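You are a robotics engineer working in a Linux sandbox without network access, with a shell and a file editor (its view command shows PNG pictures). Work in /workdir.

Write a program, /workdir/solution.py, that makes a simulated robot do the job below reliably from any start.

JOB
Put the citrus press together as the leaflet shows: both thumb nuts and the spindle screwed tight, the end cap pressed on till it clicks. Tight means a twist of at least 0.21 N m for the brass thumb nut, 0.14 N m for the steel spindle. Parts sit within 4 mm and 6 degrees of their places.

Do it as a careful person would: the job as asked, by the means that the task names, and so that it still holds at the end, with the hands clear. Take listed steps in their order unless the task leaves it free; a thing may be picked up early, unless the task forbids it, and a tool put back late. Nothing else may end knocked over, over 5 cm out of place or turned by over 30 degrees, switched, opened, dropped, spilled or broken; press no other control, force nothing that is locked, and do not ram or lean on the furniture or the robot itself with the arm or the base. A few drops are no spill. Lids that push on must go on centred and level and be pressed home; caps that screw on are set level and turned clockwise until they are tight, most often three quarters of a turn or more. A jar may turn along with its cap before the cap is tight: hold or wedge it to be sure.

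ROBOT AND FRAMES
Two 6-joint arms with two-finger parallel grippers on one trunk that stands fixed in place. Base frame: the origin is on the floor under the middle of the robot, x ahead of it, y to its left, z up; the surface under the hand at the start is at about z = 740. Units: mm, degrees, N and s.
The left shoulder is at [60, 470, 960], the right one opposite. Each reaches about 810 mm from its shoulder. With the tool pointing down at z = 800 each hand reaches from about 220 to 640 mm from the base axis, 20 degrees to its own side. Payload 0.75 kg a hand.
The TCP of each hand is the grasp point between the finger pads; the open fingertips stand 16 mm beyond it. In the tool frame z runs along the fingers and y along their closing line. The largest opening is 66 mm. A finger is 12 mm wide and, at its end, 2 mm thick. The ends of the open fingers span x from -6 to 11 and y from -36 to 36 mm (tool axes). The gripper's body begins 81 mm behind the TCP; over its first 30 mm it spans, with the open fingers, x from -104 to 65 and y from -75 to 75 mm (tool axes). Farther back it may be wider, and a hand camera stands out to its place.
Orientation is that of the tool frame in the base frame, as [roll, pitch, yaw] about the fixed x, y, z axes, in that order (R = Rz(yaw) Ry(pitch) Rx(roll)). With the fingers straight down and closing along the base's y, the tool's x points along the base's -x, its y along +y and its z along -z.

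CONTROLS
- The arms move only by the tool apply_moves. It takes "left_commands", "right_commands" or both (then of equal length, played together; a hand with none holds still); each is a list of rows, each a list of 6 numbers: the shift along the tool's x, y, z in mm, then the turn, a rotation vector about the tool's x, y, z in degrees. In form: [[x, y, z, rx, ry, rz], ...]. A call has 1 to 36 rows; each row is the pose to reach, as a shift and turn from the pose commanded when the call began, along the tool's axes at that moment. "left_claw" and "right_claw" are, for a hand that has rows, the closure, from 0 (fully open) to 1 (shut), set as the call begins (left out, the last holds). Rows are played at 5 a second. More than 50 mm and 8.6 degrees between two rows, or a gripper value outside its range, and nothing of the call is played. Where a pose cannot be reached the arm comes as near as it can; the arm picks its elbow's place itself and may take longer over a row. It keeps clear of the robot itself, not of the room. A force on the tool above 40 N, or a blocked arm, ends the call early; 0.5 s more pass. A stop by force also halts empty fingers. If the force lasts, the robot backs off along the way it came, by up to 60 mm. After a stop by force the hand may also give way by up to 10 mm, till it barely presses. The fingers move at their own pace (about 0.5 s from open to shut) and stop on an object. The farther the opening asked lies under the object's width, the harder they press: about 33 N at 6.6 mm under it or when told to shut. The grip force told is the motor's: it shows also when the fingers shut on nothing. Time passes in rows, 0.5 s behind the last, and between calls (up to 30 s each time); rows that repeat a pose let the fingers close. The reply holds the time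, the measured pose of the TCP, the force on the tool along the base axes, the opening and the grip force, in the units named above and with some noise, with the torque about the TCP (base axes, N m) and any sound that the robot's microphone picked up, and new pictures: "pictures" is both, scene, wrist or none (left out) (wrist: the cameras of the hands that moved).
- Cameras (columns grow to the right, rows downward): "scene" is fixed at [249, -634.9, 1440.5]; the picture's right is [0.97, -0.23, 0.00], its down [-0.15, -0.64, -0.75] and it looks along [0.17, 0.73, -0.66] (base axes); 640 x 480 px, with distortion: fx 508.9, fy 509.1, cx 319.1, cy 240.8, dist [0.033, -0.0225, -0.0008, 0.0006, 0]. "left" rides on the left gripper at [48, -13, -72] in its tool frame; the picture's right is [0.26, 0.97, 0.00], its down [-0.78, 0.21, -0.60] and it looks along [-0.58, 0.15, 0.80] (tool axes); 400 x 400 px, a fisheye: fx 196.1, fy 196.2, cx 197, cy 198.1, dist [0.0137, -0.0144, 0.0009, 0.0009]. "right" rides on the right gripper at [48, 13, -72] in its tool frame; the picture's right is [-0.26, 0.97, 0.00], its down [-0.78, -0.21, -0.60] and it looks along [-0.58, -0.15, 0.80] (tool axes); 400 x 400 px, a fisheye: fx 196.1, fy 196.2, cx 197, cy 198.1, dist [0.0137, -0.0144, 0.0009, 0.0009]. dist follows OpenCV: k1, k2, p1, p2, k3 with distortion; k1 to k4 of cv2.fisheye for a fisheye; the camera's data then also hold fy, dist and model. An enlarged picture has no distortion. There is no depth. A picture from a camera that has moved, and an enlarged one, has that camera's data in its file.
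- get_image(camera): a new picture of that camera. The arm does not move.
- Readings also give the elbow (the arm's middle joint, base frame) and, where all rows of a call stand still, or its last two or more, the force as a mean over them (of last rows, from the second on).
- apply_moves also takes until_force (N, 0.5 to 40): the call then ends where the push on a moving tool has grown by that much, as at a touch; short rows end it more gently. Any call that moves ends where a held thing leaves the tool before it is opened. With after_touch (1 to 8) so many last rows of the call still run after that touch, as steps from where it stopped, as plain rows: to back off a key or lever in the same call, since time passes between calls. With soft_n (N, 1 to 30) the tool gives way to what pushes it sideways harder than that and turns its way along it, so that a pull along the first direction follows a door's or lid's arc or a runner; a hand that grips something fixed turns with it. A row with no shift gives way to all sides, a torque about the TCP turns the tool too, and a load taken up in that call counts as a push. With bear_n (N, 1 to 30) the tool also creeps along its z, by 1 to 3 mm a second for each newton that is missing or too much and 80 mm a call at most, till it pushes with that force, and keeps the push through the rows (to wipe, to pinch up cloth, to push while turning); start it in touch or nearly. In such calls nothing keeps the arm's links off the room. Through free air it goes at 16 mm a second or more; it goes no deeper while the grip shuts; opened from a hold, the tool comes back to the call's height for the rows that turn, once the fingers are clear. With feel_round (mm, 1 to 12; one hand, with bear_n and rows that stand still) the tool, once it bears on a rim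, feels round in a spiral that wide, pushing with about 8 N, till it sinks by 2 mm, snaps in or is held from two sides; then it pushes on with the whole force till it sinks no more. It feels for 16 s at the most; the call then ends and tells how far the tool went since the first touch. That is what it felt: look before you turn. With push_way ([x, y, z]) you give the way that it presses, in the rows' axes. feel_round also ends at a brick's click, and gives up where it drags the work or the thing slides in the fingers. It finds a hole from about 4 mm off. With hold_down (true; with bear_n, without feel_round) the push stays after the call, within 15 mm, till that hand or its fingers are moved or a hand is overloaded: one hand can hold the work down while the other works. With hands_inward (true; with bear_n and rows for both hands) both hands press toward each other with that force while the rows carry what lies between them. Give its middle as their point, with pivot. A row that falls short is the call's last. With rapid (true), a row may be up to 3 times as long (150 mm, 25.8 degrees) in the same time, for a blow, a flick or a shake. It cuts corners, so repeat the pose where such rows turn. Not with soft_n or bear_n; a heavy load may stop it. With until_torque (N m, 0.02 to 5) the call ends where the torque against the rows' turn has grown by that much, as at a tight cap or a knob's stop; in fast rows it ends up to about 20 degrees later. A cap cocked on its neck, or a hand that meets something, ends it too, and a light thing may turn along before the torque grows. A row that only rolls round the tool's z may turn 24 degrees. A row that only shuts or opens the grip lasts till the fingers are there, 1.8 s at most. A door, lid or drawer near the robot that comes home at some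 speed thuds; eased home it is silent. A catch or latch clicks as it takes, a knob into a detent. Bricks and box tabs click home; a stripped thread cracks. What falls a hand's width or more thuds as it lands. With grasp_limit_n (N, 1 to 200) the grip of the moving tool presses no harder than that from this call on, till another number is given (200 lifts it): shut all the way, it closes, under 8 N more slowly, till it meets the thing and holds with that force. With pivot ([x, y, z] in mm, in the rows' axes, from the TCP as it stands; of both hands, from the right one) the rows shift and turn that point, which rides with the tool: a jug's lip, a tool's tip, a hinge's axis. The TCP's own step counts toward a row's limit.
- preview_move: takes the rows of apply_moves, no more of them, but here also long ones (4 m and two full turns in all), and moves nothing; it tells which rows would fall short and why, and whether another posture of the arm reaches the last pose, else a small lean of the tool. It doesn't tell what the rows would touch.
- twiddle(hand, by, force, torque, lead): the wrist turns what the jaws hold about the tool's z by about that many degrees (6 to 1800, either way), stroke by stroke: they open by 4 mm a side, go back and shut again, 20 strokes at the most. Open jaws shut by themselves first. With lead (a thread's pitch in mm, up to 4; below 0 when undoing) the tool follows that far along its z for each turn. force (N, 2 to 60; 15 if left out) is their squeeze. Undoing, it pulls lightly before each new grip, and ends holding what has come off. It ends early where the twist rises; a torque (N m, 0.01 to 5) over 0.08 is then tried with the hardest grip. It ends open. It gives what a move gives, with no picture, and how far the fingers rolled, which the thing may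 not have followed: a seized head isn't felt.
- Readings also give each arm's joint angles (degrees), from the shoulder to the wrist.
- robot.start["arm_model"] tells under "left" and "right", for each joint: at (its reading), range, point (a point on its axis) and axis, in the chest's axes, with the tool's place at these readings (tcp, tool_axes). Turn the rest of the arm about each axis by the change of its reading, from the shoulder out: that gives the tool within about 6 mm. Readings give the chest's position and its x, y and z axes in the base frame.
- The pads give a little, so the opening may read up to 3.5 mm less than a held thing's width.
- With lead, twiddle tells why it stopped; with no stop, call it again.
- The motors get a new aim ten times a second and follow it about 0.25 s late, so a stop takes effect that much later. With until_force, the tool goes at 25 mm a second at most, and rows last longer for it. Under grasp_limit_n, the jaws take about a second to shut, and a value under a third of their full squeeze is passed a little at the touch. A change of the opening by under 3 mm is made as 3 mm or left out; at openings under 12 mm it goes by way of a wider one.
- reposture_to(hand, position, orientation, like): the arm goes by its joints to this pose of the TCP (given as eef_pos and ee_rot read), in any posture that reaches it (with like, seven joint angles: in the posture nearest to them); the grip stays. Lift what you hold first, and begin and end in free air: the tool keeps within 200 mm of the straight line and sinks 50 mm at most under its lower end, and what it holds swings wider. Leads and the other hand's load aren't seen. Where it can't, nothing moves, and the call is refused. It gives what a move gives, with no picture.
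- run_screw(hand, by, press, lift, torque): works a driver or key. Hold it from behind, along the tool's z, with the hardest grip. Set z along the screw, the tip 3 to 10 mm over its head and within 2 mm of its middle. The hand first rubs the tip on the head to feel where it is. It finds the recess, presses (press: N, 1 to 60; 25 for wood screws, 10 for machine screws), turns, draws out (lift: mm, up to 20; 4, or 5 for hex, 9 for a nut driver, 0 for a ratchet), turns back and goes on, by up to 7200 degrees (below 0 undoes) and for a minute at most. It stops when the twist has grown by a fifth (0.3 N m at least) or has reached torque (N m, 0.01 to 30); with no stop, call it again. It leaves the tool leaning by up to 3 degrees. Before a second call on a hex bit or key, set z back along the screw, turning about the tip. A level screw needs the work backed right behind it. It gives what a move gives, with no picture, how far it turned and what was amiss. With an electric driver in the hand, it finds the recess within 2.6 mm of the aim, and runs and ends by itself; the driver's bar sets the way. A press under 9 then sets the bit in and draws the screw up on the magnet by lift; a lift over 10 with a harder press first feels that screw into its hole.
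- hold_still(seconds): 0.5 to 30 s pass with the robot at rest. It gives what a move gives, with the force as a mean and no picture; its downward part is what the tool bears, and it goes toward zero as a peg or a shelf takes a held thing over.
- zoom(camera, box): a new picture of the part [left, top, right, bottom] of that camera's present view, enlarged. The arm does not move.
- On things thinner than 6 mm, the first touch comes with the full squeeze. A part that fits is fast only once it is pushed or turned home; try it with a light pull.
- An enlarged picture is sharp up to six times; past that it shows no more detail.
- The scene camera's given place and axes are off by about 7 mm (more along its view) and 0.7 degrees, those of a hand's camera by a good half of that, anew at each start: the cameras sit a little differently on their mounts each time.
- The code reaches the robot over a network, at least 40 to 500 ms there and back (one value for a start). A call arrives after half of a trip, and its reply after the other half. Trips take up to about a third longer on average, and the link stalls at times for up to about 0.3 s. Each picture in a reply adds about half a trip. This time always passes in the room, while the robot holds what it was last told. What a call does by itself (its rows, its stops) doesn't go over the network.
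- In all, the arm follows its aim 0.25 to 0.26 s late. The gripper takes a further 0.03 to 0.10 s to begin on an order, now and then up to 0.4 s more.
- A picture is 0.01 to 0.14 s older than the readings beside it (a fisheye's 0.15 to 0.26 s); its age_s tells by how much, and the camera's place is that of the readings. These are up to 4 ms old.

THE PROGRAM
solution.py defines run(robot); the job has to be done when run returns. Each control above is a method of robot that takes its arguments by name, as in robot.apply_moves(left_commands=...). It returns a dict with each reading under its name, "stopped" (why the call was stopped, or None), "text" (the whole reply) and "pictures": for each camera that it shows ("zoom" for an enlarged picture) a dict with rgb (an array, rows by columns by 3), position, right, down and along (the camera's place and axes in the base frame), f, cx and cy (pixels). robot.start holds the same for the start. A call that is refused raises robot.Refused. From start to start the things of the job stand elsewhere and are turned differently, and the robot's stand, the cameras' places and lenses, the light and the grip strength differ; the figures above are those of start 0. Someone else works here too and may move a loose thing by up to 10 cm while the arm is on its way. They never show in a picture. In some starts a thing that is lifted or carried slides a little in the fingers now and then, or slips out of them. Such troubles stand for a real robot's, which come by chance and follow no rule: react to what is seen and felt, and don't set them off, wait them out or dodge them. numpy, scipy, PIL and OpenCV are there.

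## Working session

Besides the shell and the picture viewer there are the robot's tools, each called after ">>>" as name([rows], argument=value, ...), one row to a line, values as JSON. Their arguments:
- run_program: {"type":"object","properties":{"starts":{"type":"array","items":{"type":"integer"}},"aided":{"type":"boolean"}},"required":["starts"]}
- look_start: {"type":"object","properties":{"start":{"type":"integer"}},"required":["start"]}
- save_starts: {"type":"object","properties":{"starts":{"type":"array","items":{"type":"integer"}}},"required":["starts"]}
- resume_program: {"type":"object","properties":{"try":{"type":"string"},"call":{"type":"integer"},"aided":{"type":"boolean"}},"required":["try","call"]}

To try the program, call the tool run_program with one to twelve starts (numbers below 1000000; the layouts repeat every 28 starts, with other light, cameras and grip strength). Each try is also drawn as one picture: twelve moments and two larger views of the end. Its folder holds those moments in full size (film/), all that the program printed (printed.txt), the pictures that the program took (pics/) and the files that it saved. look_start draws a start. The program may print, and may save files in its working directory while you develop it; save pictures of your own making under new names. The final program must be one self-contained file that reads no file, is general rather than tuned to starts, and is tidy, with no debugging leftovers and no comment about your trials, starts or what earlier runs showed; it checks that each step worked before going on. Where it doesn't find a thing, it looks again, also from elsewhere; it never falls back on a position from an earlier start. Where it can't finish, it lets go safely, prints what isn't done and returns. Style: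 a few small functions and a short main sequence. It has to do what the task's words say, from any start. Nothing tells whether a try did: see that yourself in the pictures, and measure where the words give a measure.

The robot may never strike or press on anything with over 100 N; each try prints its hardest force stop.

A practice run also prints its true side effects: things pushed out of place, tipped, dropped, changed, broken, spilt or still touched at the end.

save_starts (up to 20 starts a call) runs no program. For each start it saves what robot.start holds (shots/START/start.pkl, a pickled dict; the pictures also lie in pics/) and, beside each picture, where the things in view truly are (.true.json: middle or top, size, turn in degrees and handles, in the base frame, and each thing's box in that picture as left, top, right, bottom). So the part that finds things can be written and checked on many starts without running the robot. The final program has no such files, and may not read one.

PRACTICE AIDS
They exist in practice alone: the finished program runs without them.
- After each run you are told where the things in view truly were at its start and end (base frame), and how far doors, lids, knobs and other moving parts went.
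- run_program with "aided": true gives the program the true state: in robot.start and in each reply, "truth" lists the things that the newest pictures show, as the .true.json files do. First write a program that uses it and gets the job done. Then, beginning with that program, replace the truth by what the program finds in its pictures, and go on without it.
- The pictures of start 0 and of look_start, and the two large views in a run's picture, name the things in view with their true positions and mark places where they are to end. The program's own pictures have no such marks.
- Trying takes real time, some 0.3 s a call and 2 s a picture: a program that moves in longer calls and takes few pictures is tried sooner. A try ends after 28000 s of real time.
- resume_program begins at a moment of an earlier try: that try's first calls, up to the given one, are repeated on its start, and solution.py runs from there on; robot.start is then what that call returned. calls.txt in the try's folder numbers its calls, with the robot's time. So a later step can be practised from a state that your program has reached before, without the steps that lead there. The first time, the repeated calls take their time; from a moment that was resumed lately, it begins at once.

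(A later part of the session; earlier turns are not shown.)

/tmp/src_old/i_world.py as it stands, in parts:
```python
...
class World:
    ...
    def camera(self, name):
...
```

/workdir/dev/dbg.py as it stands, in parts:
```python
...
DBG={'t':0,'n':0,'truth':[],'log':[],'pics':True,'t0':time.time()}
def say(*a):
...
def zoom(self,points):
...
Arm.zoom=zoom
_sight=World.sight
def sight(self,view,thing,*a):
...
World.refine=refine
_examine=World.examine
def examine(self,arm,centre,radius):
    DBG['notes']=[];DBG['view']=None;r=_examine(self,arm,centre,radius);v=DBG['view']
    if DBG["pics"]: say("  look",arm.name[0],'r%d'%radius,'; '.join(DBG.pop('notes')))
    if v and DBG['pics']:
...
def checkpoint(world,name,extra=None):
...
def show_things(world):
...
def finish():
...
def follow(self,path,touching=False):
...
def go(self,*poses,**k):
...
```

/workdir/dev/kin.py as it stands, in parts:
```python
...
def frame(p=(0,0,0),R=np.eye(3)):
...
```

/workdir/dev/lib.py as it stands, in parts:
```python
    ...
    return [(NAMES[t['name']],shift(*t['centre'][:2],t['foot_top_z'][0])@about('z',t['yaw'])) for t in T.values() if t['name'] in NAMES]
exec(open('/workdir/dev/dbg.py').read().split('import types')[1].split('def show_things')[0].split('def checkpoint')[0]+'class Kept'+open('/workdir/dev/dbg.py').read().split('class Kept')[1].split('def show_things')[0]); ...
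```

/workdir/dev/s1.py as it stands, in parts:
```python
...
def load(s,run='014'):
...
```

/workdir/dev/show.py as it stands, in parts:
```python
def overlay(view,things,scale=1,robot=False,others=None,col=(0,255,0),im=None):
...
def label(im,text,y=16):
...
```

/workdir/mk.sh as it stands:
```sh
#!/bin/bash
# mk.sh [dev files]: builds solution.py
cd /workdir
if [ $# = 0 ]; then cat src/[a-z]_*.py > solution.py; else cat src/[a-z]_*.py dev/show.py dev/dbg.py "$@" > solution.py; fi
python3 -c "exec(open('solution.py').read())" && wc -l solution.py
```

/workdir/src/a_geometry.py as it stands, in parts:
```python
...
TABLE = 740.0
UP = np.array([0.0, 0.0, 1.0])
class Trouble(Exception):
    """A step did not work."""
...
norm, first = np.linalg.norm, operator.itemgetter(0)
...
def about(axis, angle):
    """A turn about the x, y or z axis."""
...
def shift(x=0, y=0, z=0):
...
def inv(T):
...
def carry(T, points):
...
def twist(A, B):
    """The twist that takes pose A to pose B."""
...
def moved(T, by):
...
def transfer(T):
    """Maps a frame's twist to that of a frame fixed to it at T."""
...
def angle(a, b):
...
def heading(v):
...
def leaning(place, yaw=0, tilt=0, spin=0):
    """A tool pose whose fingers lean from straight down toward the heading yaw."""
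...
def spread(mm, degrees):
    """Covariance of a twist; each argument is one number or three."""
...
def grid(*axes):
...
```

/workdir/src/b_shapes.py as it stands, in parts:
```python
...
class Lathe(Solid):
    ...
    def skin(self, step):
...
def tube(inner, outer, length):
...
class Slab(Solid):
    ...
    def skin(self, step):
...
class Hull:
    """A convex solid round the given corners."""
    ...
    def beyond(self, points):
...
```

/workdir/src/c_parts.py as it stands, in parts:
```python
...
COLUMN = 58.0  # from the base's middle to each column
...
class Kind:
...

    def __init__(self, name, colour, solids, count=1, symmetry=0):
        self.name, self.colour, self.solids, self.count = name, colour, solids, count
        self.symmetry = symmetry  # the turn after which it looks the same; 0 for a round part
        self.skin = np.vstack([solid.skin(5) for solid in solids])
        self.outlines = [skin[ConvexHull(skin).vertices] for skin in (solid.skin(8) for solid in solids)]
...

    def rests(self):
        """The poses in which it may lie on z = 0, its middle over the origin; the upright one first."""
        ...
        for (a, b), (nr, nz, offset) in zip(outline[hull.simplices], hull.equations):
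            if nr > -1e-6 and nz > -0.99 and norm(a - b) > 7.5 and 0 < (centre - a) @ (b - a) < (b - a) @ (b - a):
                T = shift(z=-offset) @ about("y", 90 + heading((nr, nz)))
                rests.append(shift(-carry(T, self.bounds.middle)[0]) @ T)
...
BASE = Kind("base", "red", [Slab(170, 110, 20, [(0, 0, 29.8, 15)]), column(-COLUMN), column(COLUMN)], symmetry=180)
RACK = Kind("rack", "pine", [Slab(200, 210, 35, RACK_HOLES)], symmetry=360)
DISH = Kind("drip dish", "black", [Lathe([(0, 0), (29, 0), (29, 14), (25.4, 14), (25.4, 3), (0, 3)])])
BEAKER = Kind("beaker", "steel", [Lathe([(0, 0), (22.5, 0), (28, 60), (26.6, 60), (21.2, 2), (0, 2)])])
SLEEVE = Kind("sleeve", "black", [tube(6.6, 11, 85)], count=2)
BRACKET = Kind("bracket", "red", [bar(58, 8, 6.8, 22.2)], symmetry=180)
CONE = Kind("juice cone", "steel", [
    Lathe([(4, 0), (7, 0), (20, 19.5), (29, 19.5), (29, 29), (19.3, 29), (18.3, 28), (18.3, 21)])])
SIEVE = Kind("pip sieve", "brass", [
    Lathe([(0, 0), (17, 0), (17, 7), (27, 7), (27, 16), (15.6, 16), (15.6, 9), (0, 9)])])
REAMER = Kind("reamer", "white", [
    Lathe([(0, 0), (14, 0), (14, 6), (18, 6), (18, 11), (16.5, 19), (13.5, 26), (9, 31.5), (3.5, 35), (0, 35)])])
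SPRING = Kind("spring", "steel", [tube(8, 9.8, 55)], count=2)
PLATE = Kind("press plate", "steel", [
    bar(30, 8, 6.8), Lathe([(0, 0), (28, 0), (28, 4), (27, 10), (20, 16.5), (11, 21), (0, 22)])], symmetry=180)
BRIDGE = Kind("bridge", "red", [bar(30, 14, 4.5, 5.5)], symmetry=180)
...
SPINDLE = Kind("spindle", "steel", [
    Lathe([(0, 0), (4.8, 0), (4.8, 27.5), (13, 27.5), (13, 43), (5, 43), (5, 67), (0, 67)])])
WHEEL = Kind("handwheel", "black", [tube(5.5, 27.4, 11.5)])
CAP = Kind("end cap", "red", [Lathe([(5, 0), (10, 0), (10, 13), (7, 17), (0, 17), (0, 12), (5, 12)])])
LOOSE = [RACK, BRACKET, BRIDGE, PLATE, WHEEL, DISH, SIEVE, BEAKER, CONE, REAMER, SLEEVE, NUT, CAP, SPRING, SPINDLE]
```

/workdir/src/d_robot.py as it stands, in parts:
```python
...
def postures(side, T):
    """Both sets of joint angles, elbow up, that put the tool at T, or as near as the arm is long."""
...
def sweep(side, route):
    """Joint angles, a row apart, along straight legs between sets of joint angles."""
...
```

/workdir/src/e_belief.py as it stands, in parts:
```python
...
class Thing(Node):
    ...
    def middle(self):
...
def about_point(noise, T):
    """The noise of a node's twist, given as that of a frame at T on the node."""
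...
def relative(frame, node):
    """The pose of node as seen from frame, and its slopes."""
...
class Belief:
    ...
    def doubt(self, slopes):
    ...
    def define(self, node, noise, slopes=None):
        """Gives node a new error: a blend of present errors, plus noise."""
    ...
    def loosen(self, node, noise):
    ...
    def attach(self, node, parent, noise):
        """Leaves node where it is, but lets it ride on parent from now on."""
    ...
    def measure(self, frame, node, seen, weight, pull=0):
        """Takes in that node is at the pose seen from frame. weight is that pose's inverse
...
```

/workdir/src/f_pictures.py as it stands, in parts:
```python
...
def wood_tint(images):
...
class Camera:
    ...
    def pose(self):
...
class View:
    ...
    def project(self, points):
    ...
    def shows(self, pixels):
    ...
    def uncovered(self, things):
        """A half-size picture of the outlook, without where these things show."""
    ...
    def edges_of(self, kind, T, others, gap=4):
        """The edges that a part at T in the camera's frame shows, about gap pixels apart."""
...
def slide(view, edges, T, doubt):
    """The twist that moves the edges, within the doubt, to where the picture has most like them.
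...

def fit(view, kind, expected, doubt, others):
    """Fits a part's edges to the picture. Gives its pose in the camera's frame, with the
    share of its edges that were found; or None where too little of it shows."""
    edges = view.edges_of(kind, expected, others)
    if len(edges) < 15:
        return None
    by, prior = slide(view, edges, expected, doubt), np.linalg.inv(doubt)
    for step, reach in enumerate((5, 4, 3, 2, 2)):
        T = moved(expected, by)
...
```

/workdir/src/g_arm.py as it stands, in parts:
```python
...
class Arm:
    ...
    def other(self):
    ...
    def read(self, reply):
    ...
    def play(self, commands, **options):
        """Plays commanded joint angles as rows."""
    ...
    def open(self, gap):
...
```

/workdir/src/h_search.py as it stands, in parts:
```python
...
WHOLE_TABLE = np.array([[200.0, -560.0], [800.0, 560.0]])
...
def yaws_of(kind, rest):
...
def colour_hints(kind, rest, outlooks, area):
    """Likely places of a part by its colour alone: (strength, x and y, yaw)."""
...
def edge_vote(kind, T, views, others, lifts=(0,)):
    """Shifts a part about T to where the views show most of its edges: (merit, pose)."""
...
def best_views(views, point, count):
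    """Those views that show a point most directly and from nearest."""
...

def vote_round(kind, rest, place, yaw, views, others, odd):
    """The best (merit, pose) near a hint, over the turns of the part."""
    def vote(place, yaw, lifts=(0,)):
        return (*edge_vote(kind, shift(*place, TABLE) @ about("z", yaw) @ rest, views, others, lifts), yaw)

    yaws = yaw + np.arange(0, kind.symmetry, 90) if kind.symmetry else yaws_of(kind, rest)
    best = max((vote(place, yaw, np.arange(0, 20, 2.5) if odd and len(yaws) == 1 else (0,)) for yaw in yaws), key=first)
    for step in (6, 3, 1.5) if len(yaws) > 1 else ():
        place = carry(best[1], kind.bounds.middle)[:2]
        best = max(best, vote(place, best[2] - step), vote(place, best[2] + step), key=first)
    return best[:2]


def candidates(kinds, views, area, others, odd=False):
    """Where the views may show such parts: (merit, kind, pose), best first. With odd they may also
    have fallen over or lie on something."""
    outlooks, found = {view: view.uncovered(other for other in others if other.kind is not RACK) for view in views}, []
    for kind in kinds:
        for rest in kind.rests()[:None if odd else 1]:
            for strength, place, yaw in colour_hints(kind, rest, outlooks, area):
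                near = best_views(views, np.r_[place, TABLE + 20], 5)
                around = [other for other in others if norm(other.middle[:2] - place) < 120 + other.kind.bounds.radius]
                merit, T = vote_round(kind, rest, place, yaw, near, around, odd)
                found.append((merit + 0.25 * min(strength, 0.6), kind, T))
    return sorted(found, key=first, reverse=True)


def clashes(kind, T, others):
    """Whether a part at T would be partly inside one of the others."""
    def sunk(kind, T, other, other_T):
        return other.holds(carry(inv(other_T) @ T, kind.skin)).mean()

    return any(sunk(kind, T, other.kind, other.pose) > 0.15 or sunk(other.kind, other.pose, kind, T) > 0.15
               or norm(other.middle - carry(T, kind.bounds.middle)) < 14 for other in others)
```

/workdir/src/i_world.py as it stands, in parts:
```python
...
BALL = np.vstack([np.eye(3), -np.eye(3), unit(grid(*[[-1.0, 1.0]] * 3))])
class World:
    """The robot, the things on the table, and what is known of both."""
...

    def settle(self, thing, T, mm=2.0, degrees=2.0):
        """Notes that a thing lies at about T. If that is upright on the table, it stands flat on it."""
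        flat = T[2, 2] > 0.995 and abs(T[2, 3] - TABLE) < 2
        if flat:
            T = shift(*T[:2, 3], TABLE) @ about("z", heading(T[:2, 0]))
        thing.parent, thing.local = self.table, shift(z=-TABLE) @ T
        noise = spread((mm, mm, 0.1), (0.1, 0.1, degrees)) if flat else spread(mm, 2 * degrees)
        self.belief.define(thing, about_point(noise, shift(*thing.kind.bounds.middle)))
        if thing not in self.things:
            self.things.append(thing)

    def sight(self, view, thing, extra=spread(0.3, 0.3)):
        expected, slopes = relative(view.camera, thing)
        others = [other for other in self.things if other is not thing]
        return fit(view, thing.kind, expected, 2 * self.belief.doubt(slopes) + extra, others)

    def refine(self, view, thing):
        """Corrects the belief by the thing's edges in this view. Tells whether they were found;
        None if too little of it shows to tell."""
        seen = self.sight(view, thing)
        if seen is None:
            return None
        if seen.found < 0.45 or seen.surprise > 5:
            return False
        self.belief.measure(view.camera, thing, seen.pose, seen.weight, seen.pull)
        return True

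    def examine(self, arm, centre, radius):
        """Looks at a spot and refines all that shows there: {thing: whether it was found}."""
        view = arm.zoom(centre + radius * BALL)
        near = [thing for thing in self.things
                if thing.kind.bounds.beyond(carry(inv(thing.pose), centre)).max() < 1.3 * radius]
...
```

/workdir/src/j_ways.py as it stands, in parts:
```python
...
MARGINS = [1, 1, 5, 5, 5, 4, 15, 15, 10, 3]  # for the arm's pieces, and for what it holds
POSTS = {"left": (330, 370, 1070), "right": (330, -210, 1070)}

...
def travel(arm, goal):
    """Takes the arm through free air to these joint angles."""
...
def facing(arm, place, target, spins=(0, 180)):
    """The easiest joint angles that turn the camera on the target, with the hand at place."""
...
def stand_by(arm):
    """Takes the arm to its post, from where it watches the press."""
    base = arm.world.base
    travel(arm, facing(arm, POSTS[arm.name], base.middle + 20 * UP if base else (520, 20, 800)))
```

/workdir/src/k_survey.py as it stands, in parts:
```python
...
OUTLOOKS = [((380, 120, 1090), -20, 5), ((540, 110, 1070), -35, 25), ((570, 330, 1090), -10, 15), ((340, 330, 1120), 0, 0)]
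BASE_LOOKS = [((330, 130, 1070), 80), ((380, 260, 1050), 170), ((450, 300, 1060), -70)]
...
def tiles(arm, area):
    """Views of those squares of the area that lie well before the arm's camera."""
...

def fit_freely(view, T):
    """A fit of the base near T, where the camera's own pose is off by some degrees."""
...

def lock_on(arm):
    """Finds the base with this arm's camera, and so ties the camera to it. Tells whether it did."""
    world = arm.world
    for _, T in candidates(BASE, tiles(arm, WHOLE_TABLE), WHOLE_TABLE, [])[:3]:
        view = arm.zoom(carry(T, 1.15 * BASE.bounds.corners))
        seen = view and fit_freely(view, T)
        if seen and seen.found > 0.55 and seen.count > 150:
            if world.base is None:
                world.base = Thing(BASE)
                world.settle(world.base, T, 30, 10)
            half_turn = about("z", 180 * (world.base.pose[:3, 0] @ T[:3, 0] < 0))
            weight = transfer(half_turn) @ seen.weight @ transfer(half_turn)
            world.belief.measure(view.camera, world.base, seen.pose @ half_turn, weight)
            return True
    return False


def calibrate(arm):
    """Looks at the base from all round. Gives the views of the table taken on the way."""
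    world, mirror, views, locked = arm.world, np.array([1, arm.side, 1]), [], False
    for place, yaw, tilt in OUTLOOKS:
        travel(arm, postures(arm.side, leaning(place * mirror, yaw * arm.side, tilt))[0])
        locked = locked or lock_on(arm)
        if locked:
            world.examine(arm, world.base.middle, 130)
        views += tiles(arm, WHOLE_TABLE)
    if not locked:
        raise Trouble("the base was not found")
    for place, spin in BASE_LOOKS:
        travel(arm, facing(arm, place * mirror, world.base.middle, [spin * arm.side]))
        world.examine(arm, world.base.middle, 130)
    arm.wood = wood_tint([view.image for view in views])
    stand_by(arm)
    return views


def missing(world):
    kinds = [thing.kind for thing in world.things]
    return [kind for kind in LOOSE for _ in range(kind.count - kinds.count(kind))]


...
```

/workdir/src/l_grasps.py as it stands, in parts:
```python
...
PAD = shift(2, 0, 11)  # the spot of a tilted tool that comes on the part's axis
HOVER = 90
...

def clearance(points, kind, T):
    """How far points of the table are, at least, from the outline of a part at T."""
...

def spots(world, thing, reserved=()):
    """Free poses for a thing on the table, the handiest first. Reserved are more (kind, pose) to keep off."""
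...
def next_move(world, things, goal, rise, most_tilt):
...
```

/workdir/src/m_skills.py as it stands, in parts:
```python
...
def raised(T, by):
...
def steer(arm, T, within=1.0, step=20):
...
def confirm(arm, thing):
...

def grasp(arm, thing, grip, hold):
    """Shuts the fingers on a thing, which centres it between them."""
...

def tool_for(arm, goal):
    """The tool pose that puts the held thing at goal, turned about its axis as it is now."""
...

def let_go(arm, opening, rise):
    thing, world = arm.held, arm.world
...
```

```bash
cd /workdir && python3 - <<'E'
s=open('src/f_pictures.py').read()
s=s.replace('''def fit(view, kind, expected, doubt, others):
    """Fits a part's edges to the picture. Gives its pose in the camera's frame, with the
    share of its edges that were found; or None where too little of it shows."""
    edges = view.edges_of(kind, expected, others)
    if len(edges) < 15:
        return None
    by, prior = slide(view, edges, expected, doubt), np.linalg.inv(doubt)
''','''def fit_from(start, view, kind, expected, doubt, others):
    edges = view.edges_of(kind, moved(expected, start), others)
    if len(edges) < 15:
        return None
    by, prior = start + slide(view, edges, moved(expected, start), doubt), np.linalg.inv(doubt)
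''')
s+='''def fit(view, kind, expected, doubt, others, tries=0):
    """Fits a part's edges to the picture, with so many more tries if the fit is poor. Gives its pose in
    the camera's frame, with the share of its edges that were found; or None where too little of it shows."""
    best, chance = fit_from(np.zeros(6), view, kind, expected, doubt, others), np.random.default_rng(0)
    for k in range(tries):
        if best is None or best.found > 0.75:
            break
        start = np.linalg.cholesky(doubt) @ chance.normal(size=6)
        again = fit_from(0.7 * start if k % 2 else twist(expected, best.pose) + 0.1 * k ** 0.5 * start,
                         view, kind, expected, doubt, others)
        if again and again.count > 0.7 * best.count and again.found - 0.02 * again.surprise > best.found - 0.02 * best.surprise:
            best = again
    return best


'''
open('src/f_pictures.py','w').write(s)

s=open('src/c_parts.py').read()
s=s.replace("def __init__(self, name, colour, solids, count=1, symmetry=0):","def __init__(self, name, colour, solids, count=1, symmetry=0, reversible=False):")
s=s.replace("        self.skin = np.vstack([solid.skin(5)","        self.reversible = reversible  # whether it is the same upside down\n        self.skin = np.vstack([solid.skin(5)")
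s=s.replace("            if nr > -1e-6 and nz > -0.99 and norm(a - b) > 7.5 and 0 < (centre - a) @ (b - a) < (b - a) @ (b - a):\n","""            steady = norm(a - b) > 7.5 and 0 < (centre - a) @ (b - a) < (b - a) @ (b - a)
            if steady and nr > -1e-6 and -0.99 < nz < 1.01 - 0.1 * self.reversible:
""")
s=s.replace("[tube(6.6, 11, 85)], count=2)","[tube(6.6, 11, 85)], count=2, reversible=True)").replace("[tube(8, 9.8, 55)], count=2)","[tube(8, 9.8, 55)], count=2, reversible=True)").replace("[tube(5.5, 27.4, 11.5)])","[tube(5.5, 27.4, 11.5)], reversible=True)")
open('src/c_parts.py','w').write(s)

s=open('src/l_grasps.py').read()
old=s[s.index('def clearance'):s.index('def spots')]
s=s.replace(old,'');open('src/l_grasps.py','w').write(s)
clear=old
s=open('src/h_search.py').read()
old=s[s.index('def vote_round'):s.index('def clashes')]
new=clear+'''def vote_round(kind, rest, place, yaw, views, others, odd):
    """The best (merit, pose) near a hint, over the turns of the part and, if odd, over its heights."""
    def vote(place, yaw, lifts=(0,)):
        return (*edge_vote(kind, shift(*place, TABLE) @ about("z", yaw) @ rest, views, others, lifts), yaw)

    yaws = yaw + np.arange(0, kind.symmetry, 90) if kind.symmetry else yaws_of(kind, rest)
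    if any(other.kind is RACK and clearance(place, RACK, other.pose) < 0 for other in others):
        best = max((vote(place, yaw, np.arange(5, 36, 2.5) if len(yaws) == 1 else (35,)) for yaw in yaws), key=first)
    else:
        best = max((vote(place, yaw) for yaw in yaws), key=first)
        if odd and len(yaws) == 1:
            best = max((best[0] + 0.04, *best[1:]), vote(place, yaw, np.arange(5, 21, 2.5)), key=first)
    for step in (6, 3, 1.5) if len(yaws) > 1 else ():
        place, lift = carry(best[1], kind.bounds.middle)[:2], (best[1][2, 3] - rest[2, 3] - TABLE,)
        best = max(best, vote(place, best[2] - step, lift), vote(place, best[2] + step, lift), key=first)
    return best[:2]


def candidates(kinds, views, area, others, odd=False):
    """Where the views may show such parts: (merit, kind, pose), best first; a sure one has a merit
    over 1.2. With odd they may also have fallen over or lie on something."""
    solid = [other for other in others if other.kind is not RACK]
    outlooks, found = {view: view.uncovered(solid) for view in views}, []
    for kind in kinds:
        for rest in kind.rests()[:None if odd else 1]:
            for strength, place, yaw in colour_hints(kind, rest, outlooks, area):
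                near = best_views(views, np.r_[place, TABLE + 20], 5)
                around = [other for other in others if norm(other.middle[:2] - place) < 120 + other.kind.bounds.radius]
                merit, T = vote_round(kind, rest, place, yaw, near, around, odd)
                if merit > 0.15:
                    fits = [fit(view, kind, inv(view.camera.pose) @ T, spread(2, 1), around) for view in near[:4]]
                    share = np.mean([seen.found for seen in fits if seen] or [0])
                    found.append((merit + share + 0.25 * min(strength, 0.6) - 0.05 * (T[2, 2] < -0.9), kind, T))
    return sorted(found, key=first, reverse=True)


'''
s=s.replace(old,new);open('src/h_search.py','w').write(s)

s=open('src/i_world.py').read()
old=s[s.index('    def settle'):]
new='''    def settle(self, thing, T, mm=2.0, degrees=2.0):
        """Notes that a thing lies at about T: flat on the table, if T has it touch the table."""
        thing.parent, thing.local = self.table, shift(z=-TABLE) @ T
        flat = abs(carry(T, thing.kind.skin)[:, 2].min() - TABLE) < 1
        noise = spread((mm, mm, 0.1), (0.1, 0.1, degrees)) if flat else spread(mm, 2 * degrees)
        self.belief.define(thing, about_point(noise, inv(T) @ shift(*carry(T, thing.kind.bounds.middle))))
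        if thing not in self.things:
            self.things.append(thing)

    def refine(self, view, thing, least=0.45, tries=2):
        """Corrects the belief by the thing's edges in this view. Tells whether they were found;
        None if too little of it shows to tell."""
        expected, slopes = relative(view.camera, thing)
        others = [other for other in self.things if other is not thing]
        seen = fit(view, thing.kind, expected, 2 * self.belief.doubt(slopes) + spread(0.3, 0.3), others, tries)
        if seen is None:
            return None
        if seen.found < least or seen.surprise > 5:
            return False
        self.belief.measure(view.camera, thing, seen.pose, seen.weight, seen.pull)
        return True

    def examine(self, arm, centre, radius):
        """Looks at a spot and refines all that shows there: {thing: whether it was found}."""
        view = arm.zoom(centre + radius * BALL)
        near = [thing for thing in self.things
                if thing.kind.bounds.beyond(carry(inv(thing.pose), centre)).max() < 1.3 * radius]
        return {thing: self.refine(view, thing) for thing in near} if view else {}


'''
s=s.replace(old,new);open('src/i_world.py','w').write(s)

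s=open('src/k_survey.py').read()
old=s[s.index('def fit_freely'):]
new='''def lock_on(arm):
    """Finds the base with a camera whose own pose is still off by some degrees, and ties the two together."""
    world = arm.world
    for _, _, T in candidates([BASE], tiles(arm, WHOLE_TABLE), WHOLE_TABLE, [])[:3]:
        view = arm.zoom(carry(T, 1.1 * np.vstack(BASE.outlines)))
        expected = view and inv(view.camera.pose) @ T
        seen = view and fit(view, BASE, expected, about_point(spread(12, 4), inv(expected)) + spread(4, 2), [], 30)
        if seen and seen.found > 0.66 and seen.count > 250:
            if world.base is None:
                world.base = Thing(BASE)
                world.settle(world.base, T, 30, 10)
            half_turn = about("z", 180 * (world.base.pose[:3, 0] @ T[:3, 0] < 0))
            weight = transfer(half_turn) @ seen.weight @ transfer(half_turn)
            world.belief.measure(view.camera, world.base, seen.pose @ half_turn, weight)
            return True
    return False


def calibrate(arm):
    """Looks at the base from all round, which shows how far the arm's joints are off."""
    world, mirror = arm.world, np.array([1, arm.side, 1])
    locked, unused = lock_on(arm), []
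    for place, spin in BASE_LOOKS:
        travel(arm, facing(arm, place * mirror, world.base.middle if world.base else MIDDLE, [spin * arm.side]))
        locked = locked or lock_on(arm)
        if locked:
            view = arm.zoom(world.base.middle + 130 * BALL)
            unused += [] if world.refine(view, world.base, 0.64, 20) else [view]
    if not locked or sum(not world.refine(view, world.base, 0.6, 20) for view in unused) > 1:
        raise Trouble("the base was not found")


def overview(arm):
    """Views of the arm's side of the table from above."""
    views = []
    for place, yaw, tilt in OUTLOOKS:
        travel(arm, postures(arm.side, leaning(np.multiply(place, [1, arm.side, 1]), yaw * arm.side, tilt))[0])
        arm.world.refine(arm.zoom(arm.world.base.middle + 130 * BALL), arm.world.base, 0.6, 4)
        views += tiles(arm, WHOLE_TABLE)
    arm.wood = wood_tint([view.image for view in views])
    stand_by(arm)
    return views


def missing(world):
    kinds = [thing.kind for thing in world.things]
    return [kind for kind in LOOSE for _ in range(kind.count - kinds.count(kind))]


def search(world, views, area):
    """Adds to the known things those missing ones that the views show in the area."""
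    for odd, enough in ((False, 1.25), (True, 1.05), (True, 0.95)):
        for merit, kind, T in candidates(dict.fromkeys(missing(world)), views, area, world.things, odd):
            if merit > enough and kind in missing(world) and not clashes(kind, T, world.things):
                thing = Thing(kind)
                world.settle(thing, T)
                for view in best_views(views, thing.middle, 3):
                    world.refine(view, thing)


def survey(world):
    for arm in world.arms:
        arm.follow(sweep(arm.side, [arm.joints, arm.joints - [0, 12, 0, 0, 0, 0]]))
    for arm in world.arms:
        stand_by(arm)
    views = []
    for arm in world.arms:
        calibrate(arm)
        views += overview(arm)
    search(world, views, WHOLE_TABLE)
    world.tabletop = Hull(np.vstack([carry(thing.pose, thing.kind.skin)[:, :2] for thing in world.things]))


'''
s=s.replace(old,new);open('src/k_survey.py','w').write(s)
s=open('src/j_ways.py').read()
s=s.replace('POSTS = {','MIDDLE = np.array([520.0, 20.0, 830.0])\nPOSTS = {').replace("base.middle + 20 * UP if base else (520, 20, 800)","base.middle + 20 * UP if base else MIDDLE")
open('src/j_ways.py','w').write(s)
s=open('dev/dbg.py').read()
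old=s[s.index('_sight=World.sight'):s.index('_examine=World.examine')]
new='''_fit=fit
def fit(*a):
    s=_fit(*a);DBG['seen']=s;return s
_refine=World.refine
def refine(self,view,thing,*a):
    ok=_refine(self,view,thing,*a);s=DBG['seen']
    note=s and '%s%s %.2f n%d s%.1f'%('' if ok else 'X ',thing.kind.name.split()[-1],s.found,s.count,s.surprise)
    if s and 'notes' in DBG: DBG['notes'].append(note)
    elif thing.kind is BASE:
        say('  cal',view.camera.arm.name[0],view.n,note)
        if DBG['pics']: cv2.imwrite('v%04d.jpg'%view.n,label(overlay(view,[thing]),'#%d'%view.n)[...,::-1])
    return ok
World.refine=refine
'''
s=s.replace(old,new).replace("    if DBG[\"pics\"]: say(\"  look\",arm.name[0],'r%d'%radius,'; '.join(DBG.pop('notes')))","    say('  look',arm.name[0],'r%d'%radius,'; '.join(DBG.pop('notes')))")
open('dev/dbg.py','w').write(s)
E
(python3 dev/s1.py 3 4 5 8 > /tmp/p1 2>&1 &  python3 dev/s1.py 10 11 17 19 > /tmp/p2 2>&1; wait; cat /tmp/p1 /tmp/p2 | sed "s/'[a-z ]* off [0-9][0-9]\?',\? \?//g")
```

```text
3 46 32 s [] [] [('rack', array([ 559., -121.,  758.]), 0), ('end cap', array([374., 170., 749.]), 0), ('spindle', array([455.,  22., 753.]), 90)]
4 48 33 s [] [] [('rack', array([ 503., -273.,  758.]), 0), ('end cap', array([371., 127., 749.]), 0), ('juice cone', array([ 311., -210.,  772.]), 1), ('spindle', array([ 340., -343.,  753.]), 90)]
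5 48 28 s [] [] [('rack', array([ 501., -272.,  757.]), 0), ('end cap', array([460., 288., 748.]), 0), ('spindle', array([ 289., -361.,  773.]), 0)]
8 47 48 s ['beaker'] ['beaker MISSING', ] [('end cap', array([364.,  45., 749.]), 0), ('rack', array([ 499., -249.,  758.]), 0), ('spindle', array([ 312., -284.,  753.]), 90), ('sleeve', array([592.,  -2., 799.]), 1), ('juice cone', array([ 633., -240.,  756.]), 42), ('drip dish', array([613., 270., 747.]), 180)]
10 47 25 s [] [] [('end cap', array([361.,  97., 749.]), 0), ('rack', array([ 506., -269.,  757.]), 0), ('spindle', array([ 301., -276.,  773.]), 0)]
11 48 39 s [] [] [('end cap', array([ 736., -241.,  748.]), 0), ('rack', array([ 572., -334.,  757.]), 0), ('spindle', array([ 551., -422.,  781.]), 179)]
17 46 29 s [] [] [('end cap', array([387., 191., 748.]), 0), ('rack', array([ 502., -177.,  757.]), 0), ('sleeve', array([ 545., -119.,  789.]), 1), ('juice cone', array([ 646., -238.,  755.]), 42), ('spindle', array([ 311., -205.,  753.]), 90)]
19 47 21 s [] [] [('rack', array([ 506., -288.,  757.]), 0), ('end cap', array([395., -11., 748.]), 0), ('juice cone', array([ 639., -224.,  755.]), 42), ('spindle', array([ 356., -368.,  753.]), 90)]
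```

```bash
cd /workdir && python3 - <<'E'
s=open('src/c_parts.py').read()
s=s.replace("steady = norm(a - b) > 7.5 and 0 <","steady = norm(a - b) > -0.45 * (centre[1] * nz + offset) and 0 <")
open('src/c_parts.py','w').write(s)
E
cat > /tmp/a.py <<'E'
exec(open('/workdir/dev/s1.py').read().split("if __name__")[0])
print([(k.name,[round(angle(T[:3,2],UP)) for T in k.rests()]) for k in LOOSE])
for s,p in ((3,(455,22)),(4,(340,-343)),(8,(312,-284)),(17,(311,-205)),(19,(356,-368))):
    w,views=load(s);m,k,T=candidates([SPINDLE],views,np.array(p)+[[-50],[50]],w.things,True)[0]
    t=Thing(k);w.settle(t,T)
    for v in best_views(views,t.middle,3): w.refine(v,t)
    out=[]
    for v in best_views(views,t.middle,5):
        b=[]
        for zs in (range(6,22,2),range(48,64,2)):
            px=v.project(carry(inv(v.camera.pose)@t.pose,grid([-2,0,2],[-2,0,2],zs)));px=px[v.shows(px)].astype(int)
            b.append(v.image[px[:,1],px[:,0]].mean() if len(px) else np.nan)
        out.append(np.log(b[1]/b[0]))
    print(s,round(m,2),round(heading(t.pose[:2,2])),np.array(out))
E
python3 /tmp/a.py
```

```text
[('rack', [0]), ('bracket', [0]), ('bridge', [0]), ('press plate', [0]), ('handwheel', [0]), ('drip dish', [0, 90, 180]), ('pip sieve', [0, 180]), ('beaker', [0, 85, 180]), ('juice cone', [0, 42, 180]), ('reamer', [0, 101, 113]), ('sleeve', [0, 90]), ('thumb nut', [0, 90, 180]), ('end cap', [0, 90, 127, 180]), ('spring', [0, 90]), ('spindle', [0, 90])]
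3 0.98 -105 [0.76 0.43 0.62 0.63 0.49]
4 1.05 3 [0.55 0.35 0.36 0.53 0.31]
8 1.15 -115 [ 0.65  0.37 -0.09   nan   nan]
17 1.1 -10 [0.38 0.4  0.57 0.33 0.96]
19 1.13 57 [0.45 0.53 0.5  0.35 0.05]
```

```bash
cd /workdir && python3 - <<'E'
s=open('src/h_search.py').read()
s=s.replace('''def candidates(''','''def right_way_round(T, views):
    """The spindle's pose T, or its reverse if the darker end is not the threaded one."""
    lead = 0
    for view in views:
        ends = [view.project(carry(inv(view.camera.pose) @ T, grid((-2, 0, 2), (-2, 0, 2), range(z, z + 16, 2))))
                for z in (6, 48)]
        if view.shows(np.array(ends)).all():
            thread, stub = (view.image[tuple(pixels.astype(int).T[::-1])].mean() for pixels in ends)
            lead += np.log(stub / thread)
    return T if lead >= 0 else T @ shift(z=70.5) @ about("x", 180)


def candidates(''')
s=s.replace('''                if merit > 0.15:
''','''                if merit > 0.15:
                    T = right_way_round(T, near[:3]) if kind is SPINDLE and T[2, 2] < 0.5 else T
''')
open('src/h_search.py','w').write(s)
s=open('src/m_skills.py').read()
old=s[s.index('def grasp('):s.index('def tool_for')]
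new='''def grasp(arm, thing, hold, aim):
    """Shuts the fingers on a thing, which centres it between them. Aim is the tool's intended pose on it."""
    off = twist(thing.pose @ aim, arm.pose) * [1, 0, 1, 0, 1, 0]
    arm.play([arm.command] * 4, **{arm.name + "_claw": 1})
    if not -5 < arm.gap - hold.width < 2:
        raise Trouble(f"the fingers shut to {arm.gap} mm on the {thing.kind.name}")
    arm.held, thing.parent, thing.local = thing, arm, inv(moved(aim, off))
    arm.world.belief.define(thing, about_point(spread((1, 0.3, 1), (1, 4, 1)), aim @ PAD))


def approach(arm, thing, hold, visit):
    """Brings the open fingers down round a thing. Gives the tool's intended pose on it."""
    aim = inv(thing.pose) @ visit.frame @ hold.pose
    travel(arm, visit.above)
    arm.open(hold.opening)
    confirm(arm, thing)
    clear = carry(thing.pose, thing.kind.skin)[:, 2].max() + 26 - (thing.pose @ aim)[2, 3]
    arm.go(raised(thing.pose @ aim, clear))
    confirm(arm, thing)
    steer(arm, raised(thing.pose @ aim, clear), 2)
    steer(arm, thing.pose @ aim, 1.2, step=8)
    return aim


def pick(move):
    arm, thing = move.arm, move.thing
    grasp(arm, thing, move.hold, approach(arm, thing, move.hold, move.pick))
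    arm.go(raised(arm.pose, 15), step=6)
    arm.go(raised(arm.pose, HOVER - 15))
    confirm(arm, thing)


'''
s=s.replace(old,new)
old=s[s.index('def let_go'):]
new='''def back_off(arm, opening, rise):
    """Opens the fingers and takes them straight up."""
    arm.held = None
    arm.open(opening)
    arm.go(raised(arm.pose, min(25, rise)), step=8)
    arm.go(raised(arm.pose, rise - 25))


def set_down(move):
    """Carries the thing to its spot on the table."""
    arm, thing, spot = move.arm, move.thing, move.place.frame
    pick(move)
    travel(arm, move.place.above)
    arm.go(tool_for(arm, raised(spot, 12)))
    confirm(arm, thing)
    steer(arm, tool_for(arm, raised(spot, 6)), 1.5, step=8)
    arm.go(tool_for(arm, raised(spot, -3)), step=3, touching=True)
    arm.world.settle(thing, spot, 3, 3)
    back_off(arm, move.hold.opening, HOVER)
    confirm(arm, thing)


'''
s=s.replace(old,new);open('src/m_skills.py','w').write(s)
E
cat > dev/x2.py <<'E'
STEPS = [(DISH, 0, 15,[20]), (BEAKER, 0, 18,[29]), (SLEEVE, -COLUMN, 20,[235,206.5]), (SLEEVE, COLUMN, 20,[235,206.5]), (BRACKET, 0, 105,[235,206.5]), (CONE, 0, 93.5,[108]), (SIEVE, 0, 115.5,[122.5]), (REAMER, 0, 125.5,[131.5]), (SPRING, -COLUMN, 113,[235,206.5]),(SPRING, COLUMN, 113,[235,206.5]), (PLATE, 0, 168,[235,206.5]), (BRIDGE, 0, 206.5,[235])]
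def rep(thing,goal,m): say(m,thing.kind.name,'offset',np.array(offset(thing,goal)),(inv(goal)@thing.pose)[:3,3])
def wiggle(arm,goal,radius):
    poses=[]
    for k in range(1,25):
        a=k*np.pi/4;r=radius*min(k/12,1,(24-k)/3)
        poses.append(tool_for(arm,goal@shift(r*np.cos(a),r*np.sin(a))@about('z',r*np.sin(a*0.37)*bool(arm.held.kind.symmetry))))
    arm.go(*poses,step=8,touching=True)
def fetch(world,k,goal,rise,most=180):
    while True:
        move,final=next_move(world,[t for t in world.things if t.kind is k and t.parent is not world.base],goal,rise,most)
        say('MOVE',k.name,move.arm.name,'final' if final else move.place.frame[:3,3],'cost %.1f tilt %d'%(move.cost,move.hold.tilt))
        if final: break
        set_down(move);stand_by(move.arm)
    pick(move);say('held gap',move.arm.gap)
    travel(move.arm,move.place.above);return move
def gate(arm,at,g,z,top):
    thing=arm.held
    arm.go(tool_for(arm,at(g+7)),step=12 if g<235 else 20,touching=not top)
    for attempt in range(4):
        watch(arm,at(g));align(arm,at(g+4),.6);rep(thing,at(g),'before gate')
        deep=max(g-7,z-2)
        arm.go(tool_for(arm,at(deep)),step=3,touching=True);rep(thing,at(g),'after gate')
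        if offset(thing,at(g))[1]>-2.5:
            wiggle(arm,at(deep),2+attempt/2);rep(thing,at(g),'after WIGGLE')
        watch(arm,at(g));rep(thing,at(g),'seen')
        if offset(thing,at(g))[1]<-2.5: return
        arm.go(raised(arm.pose,5),step=3,touching=True)
    raise Trouble('blocked')
def step(world,k,x,z,gates):
    base=world.base;at=lambda h:base.pose@shift(x,0,h);rise=max(260-z,50)
    move=fetch(world,k,at(z),rise);arm,thing=move.arm,move.thing
    for g in gates: gate(arm,at,g,z,g==gates[0])
    if offset(thing,at(z))[1]>12: arm.go(tool_for(arm,at(z+6)),step=12,touching=True)
    arm.go(tool_for(arm,at(z-3)),step=3,touching=True);watch(arm,at(z));rep(thing,at(z),'seat')
    world.belief.attach(thing, world.base, spread(1, 1.5))
    back_off(arm,move.hold.opening,rise);stand_by(arm)
    world.belief.loosen(base,spread((1,1,0),(0,0,.5)))
    for a in world.arms: world.examine(a,base.middle,130)
    for a in world.arms: world.examine(a,thing.middle,thing.kind.bounds.radius+10)
    rep(thing,at(z),'DONE');say('base',base.pose[:3,3],heading(base.pose[:2,0]))
def run(robot):
    world=World(robot)
    try:
        survey(world);show_things(world);checkpoint(world,'survey')
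        for i,s in enumerate(STEPS): step(world,*s);checkpoint(world,str(i))
    except Exception: say(traceback.format_exc())
    finish()
E
./mk.sh dev/x2.py
```

```text
1667 solution.py
```

>>> run_program(starts=[1])

```text
start 1: the program ran to its end; ended at 351 s after 244 calls; force stops 0; side effects: cp sleeve0 is still touched; cp sleeve0 does not stay where it was left; picture: runs/015_start1/film.png
truly, at the start (base frame, mm): press base middle [449.0, 123.0, 857.0], turned -88.0 degrees; black drip dish middle [628.0, 314.0, 747.0], turned -85.0 degrees; juice beaker middle [708.0, 296.0, 770.0], turned 82.0 degrees; wide red bracket middle [539.0, 308.0, 744.0], turned -92.0 degrees; juice cone middle [352.0, -39.0, 754.0], turned -156.0 degrees; brass pip sieve middle [295.0, -163.0, 748.0], turned -110.0 degrees; ribbed reamer middle [314.0, -246.0, 757.0], turned -56.0 degrees; black sleeve middle [642.0, -131.0, 782.0], turned 98.0 degrees; return spring middle [519.0, -287.0, 767.0], turned 11.0 degrees; black sleeve middle [548.0, -28.0, 782.0], turned 60.0 degrees; return spring middle [385.0, -222.0, 767.0], turned 22.0 degrees; domed press plate middle [381.0, 322.0, 751.0], turned -88.0 degrees; narrow red bridge middle [299.0, 342.0, 747.0], turned -78.0 degrees; black handwheel middle [336.0, 193.0, 746.0], turned 79.0 degrees; brass thumb nut middle [357.0, 115.0, 747.0], turned 83.0 degrees; brass thumb nut middle [546.0, 162.0, 747.0], turned 58.0 degrees
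truly, at the end (base frame, mm): press base middle [449.0, 123.0, 857.0], turned -88.0 degrees; black drip dish middle [449.0, 122.0, 761.0], turned -103.0 degrees; juice beaker middle [449.0, 121.0, 788.0], turned 76.0 degrees; wide red bracket middle [539.0, 308.0, 744.0], turned -92.0 degrees; juice cone middle [352.0, -39.0, 754.0], turned -156.0 degrees; brass pip sieve middle [295.0, -163.0, 748.0], turned -110.0 degrees; black sleeve middle [333.0, 40.0, 792.0], turned 105.0 degrees; return spring middle [519.0, -287.0, 767.0], turned 11.0 degrees; black sleeve middle [452.0, 66.0, 802.0], turned 74.0 degrees; return spring middle [385.0, -222.0, 767.0], turned 22.0 degrees; domed press plate middle [381.0, 322.0, 751.0], turned -88.0 degrees; narrow red bridge middle [299.0, 342.0, 747.0], turned -78.0 degrees; black handwheel middle [336.0, 193.0, 746.0], turned 79.0 degrees; brass thumb nut middle [357.0, 115.0, 747.0], turned 83.0 degrees; brass thumb nut middle [546.0, 162.0, 747.0], turned 58.0 degrees; steel spindle middle [594.0, 29.0, 753.0], turned 11.0 degrees
```

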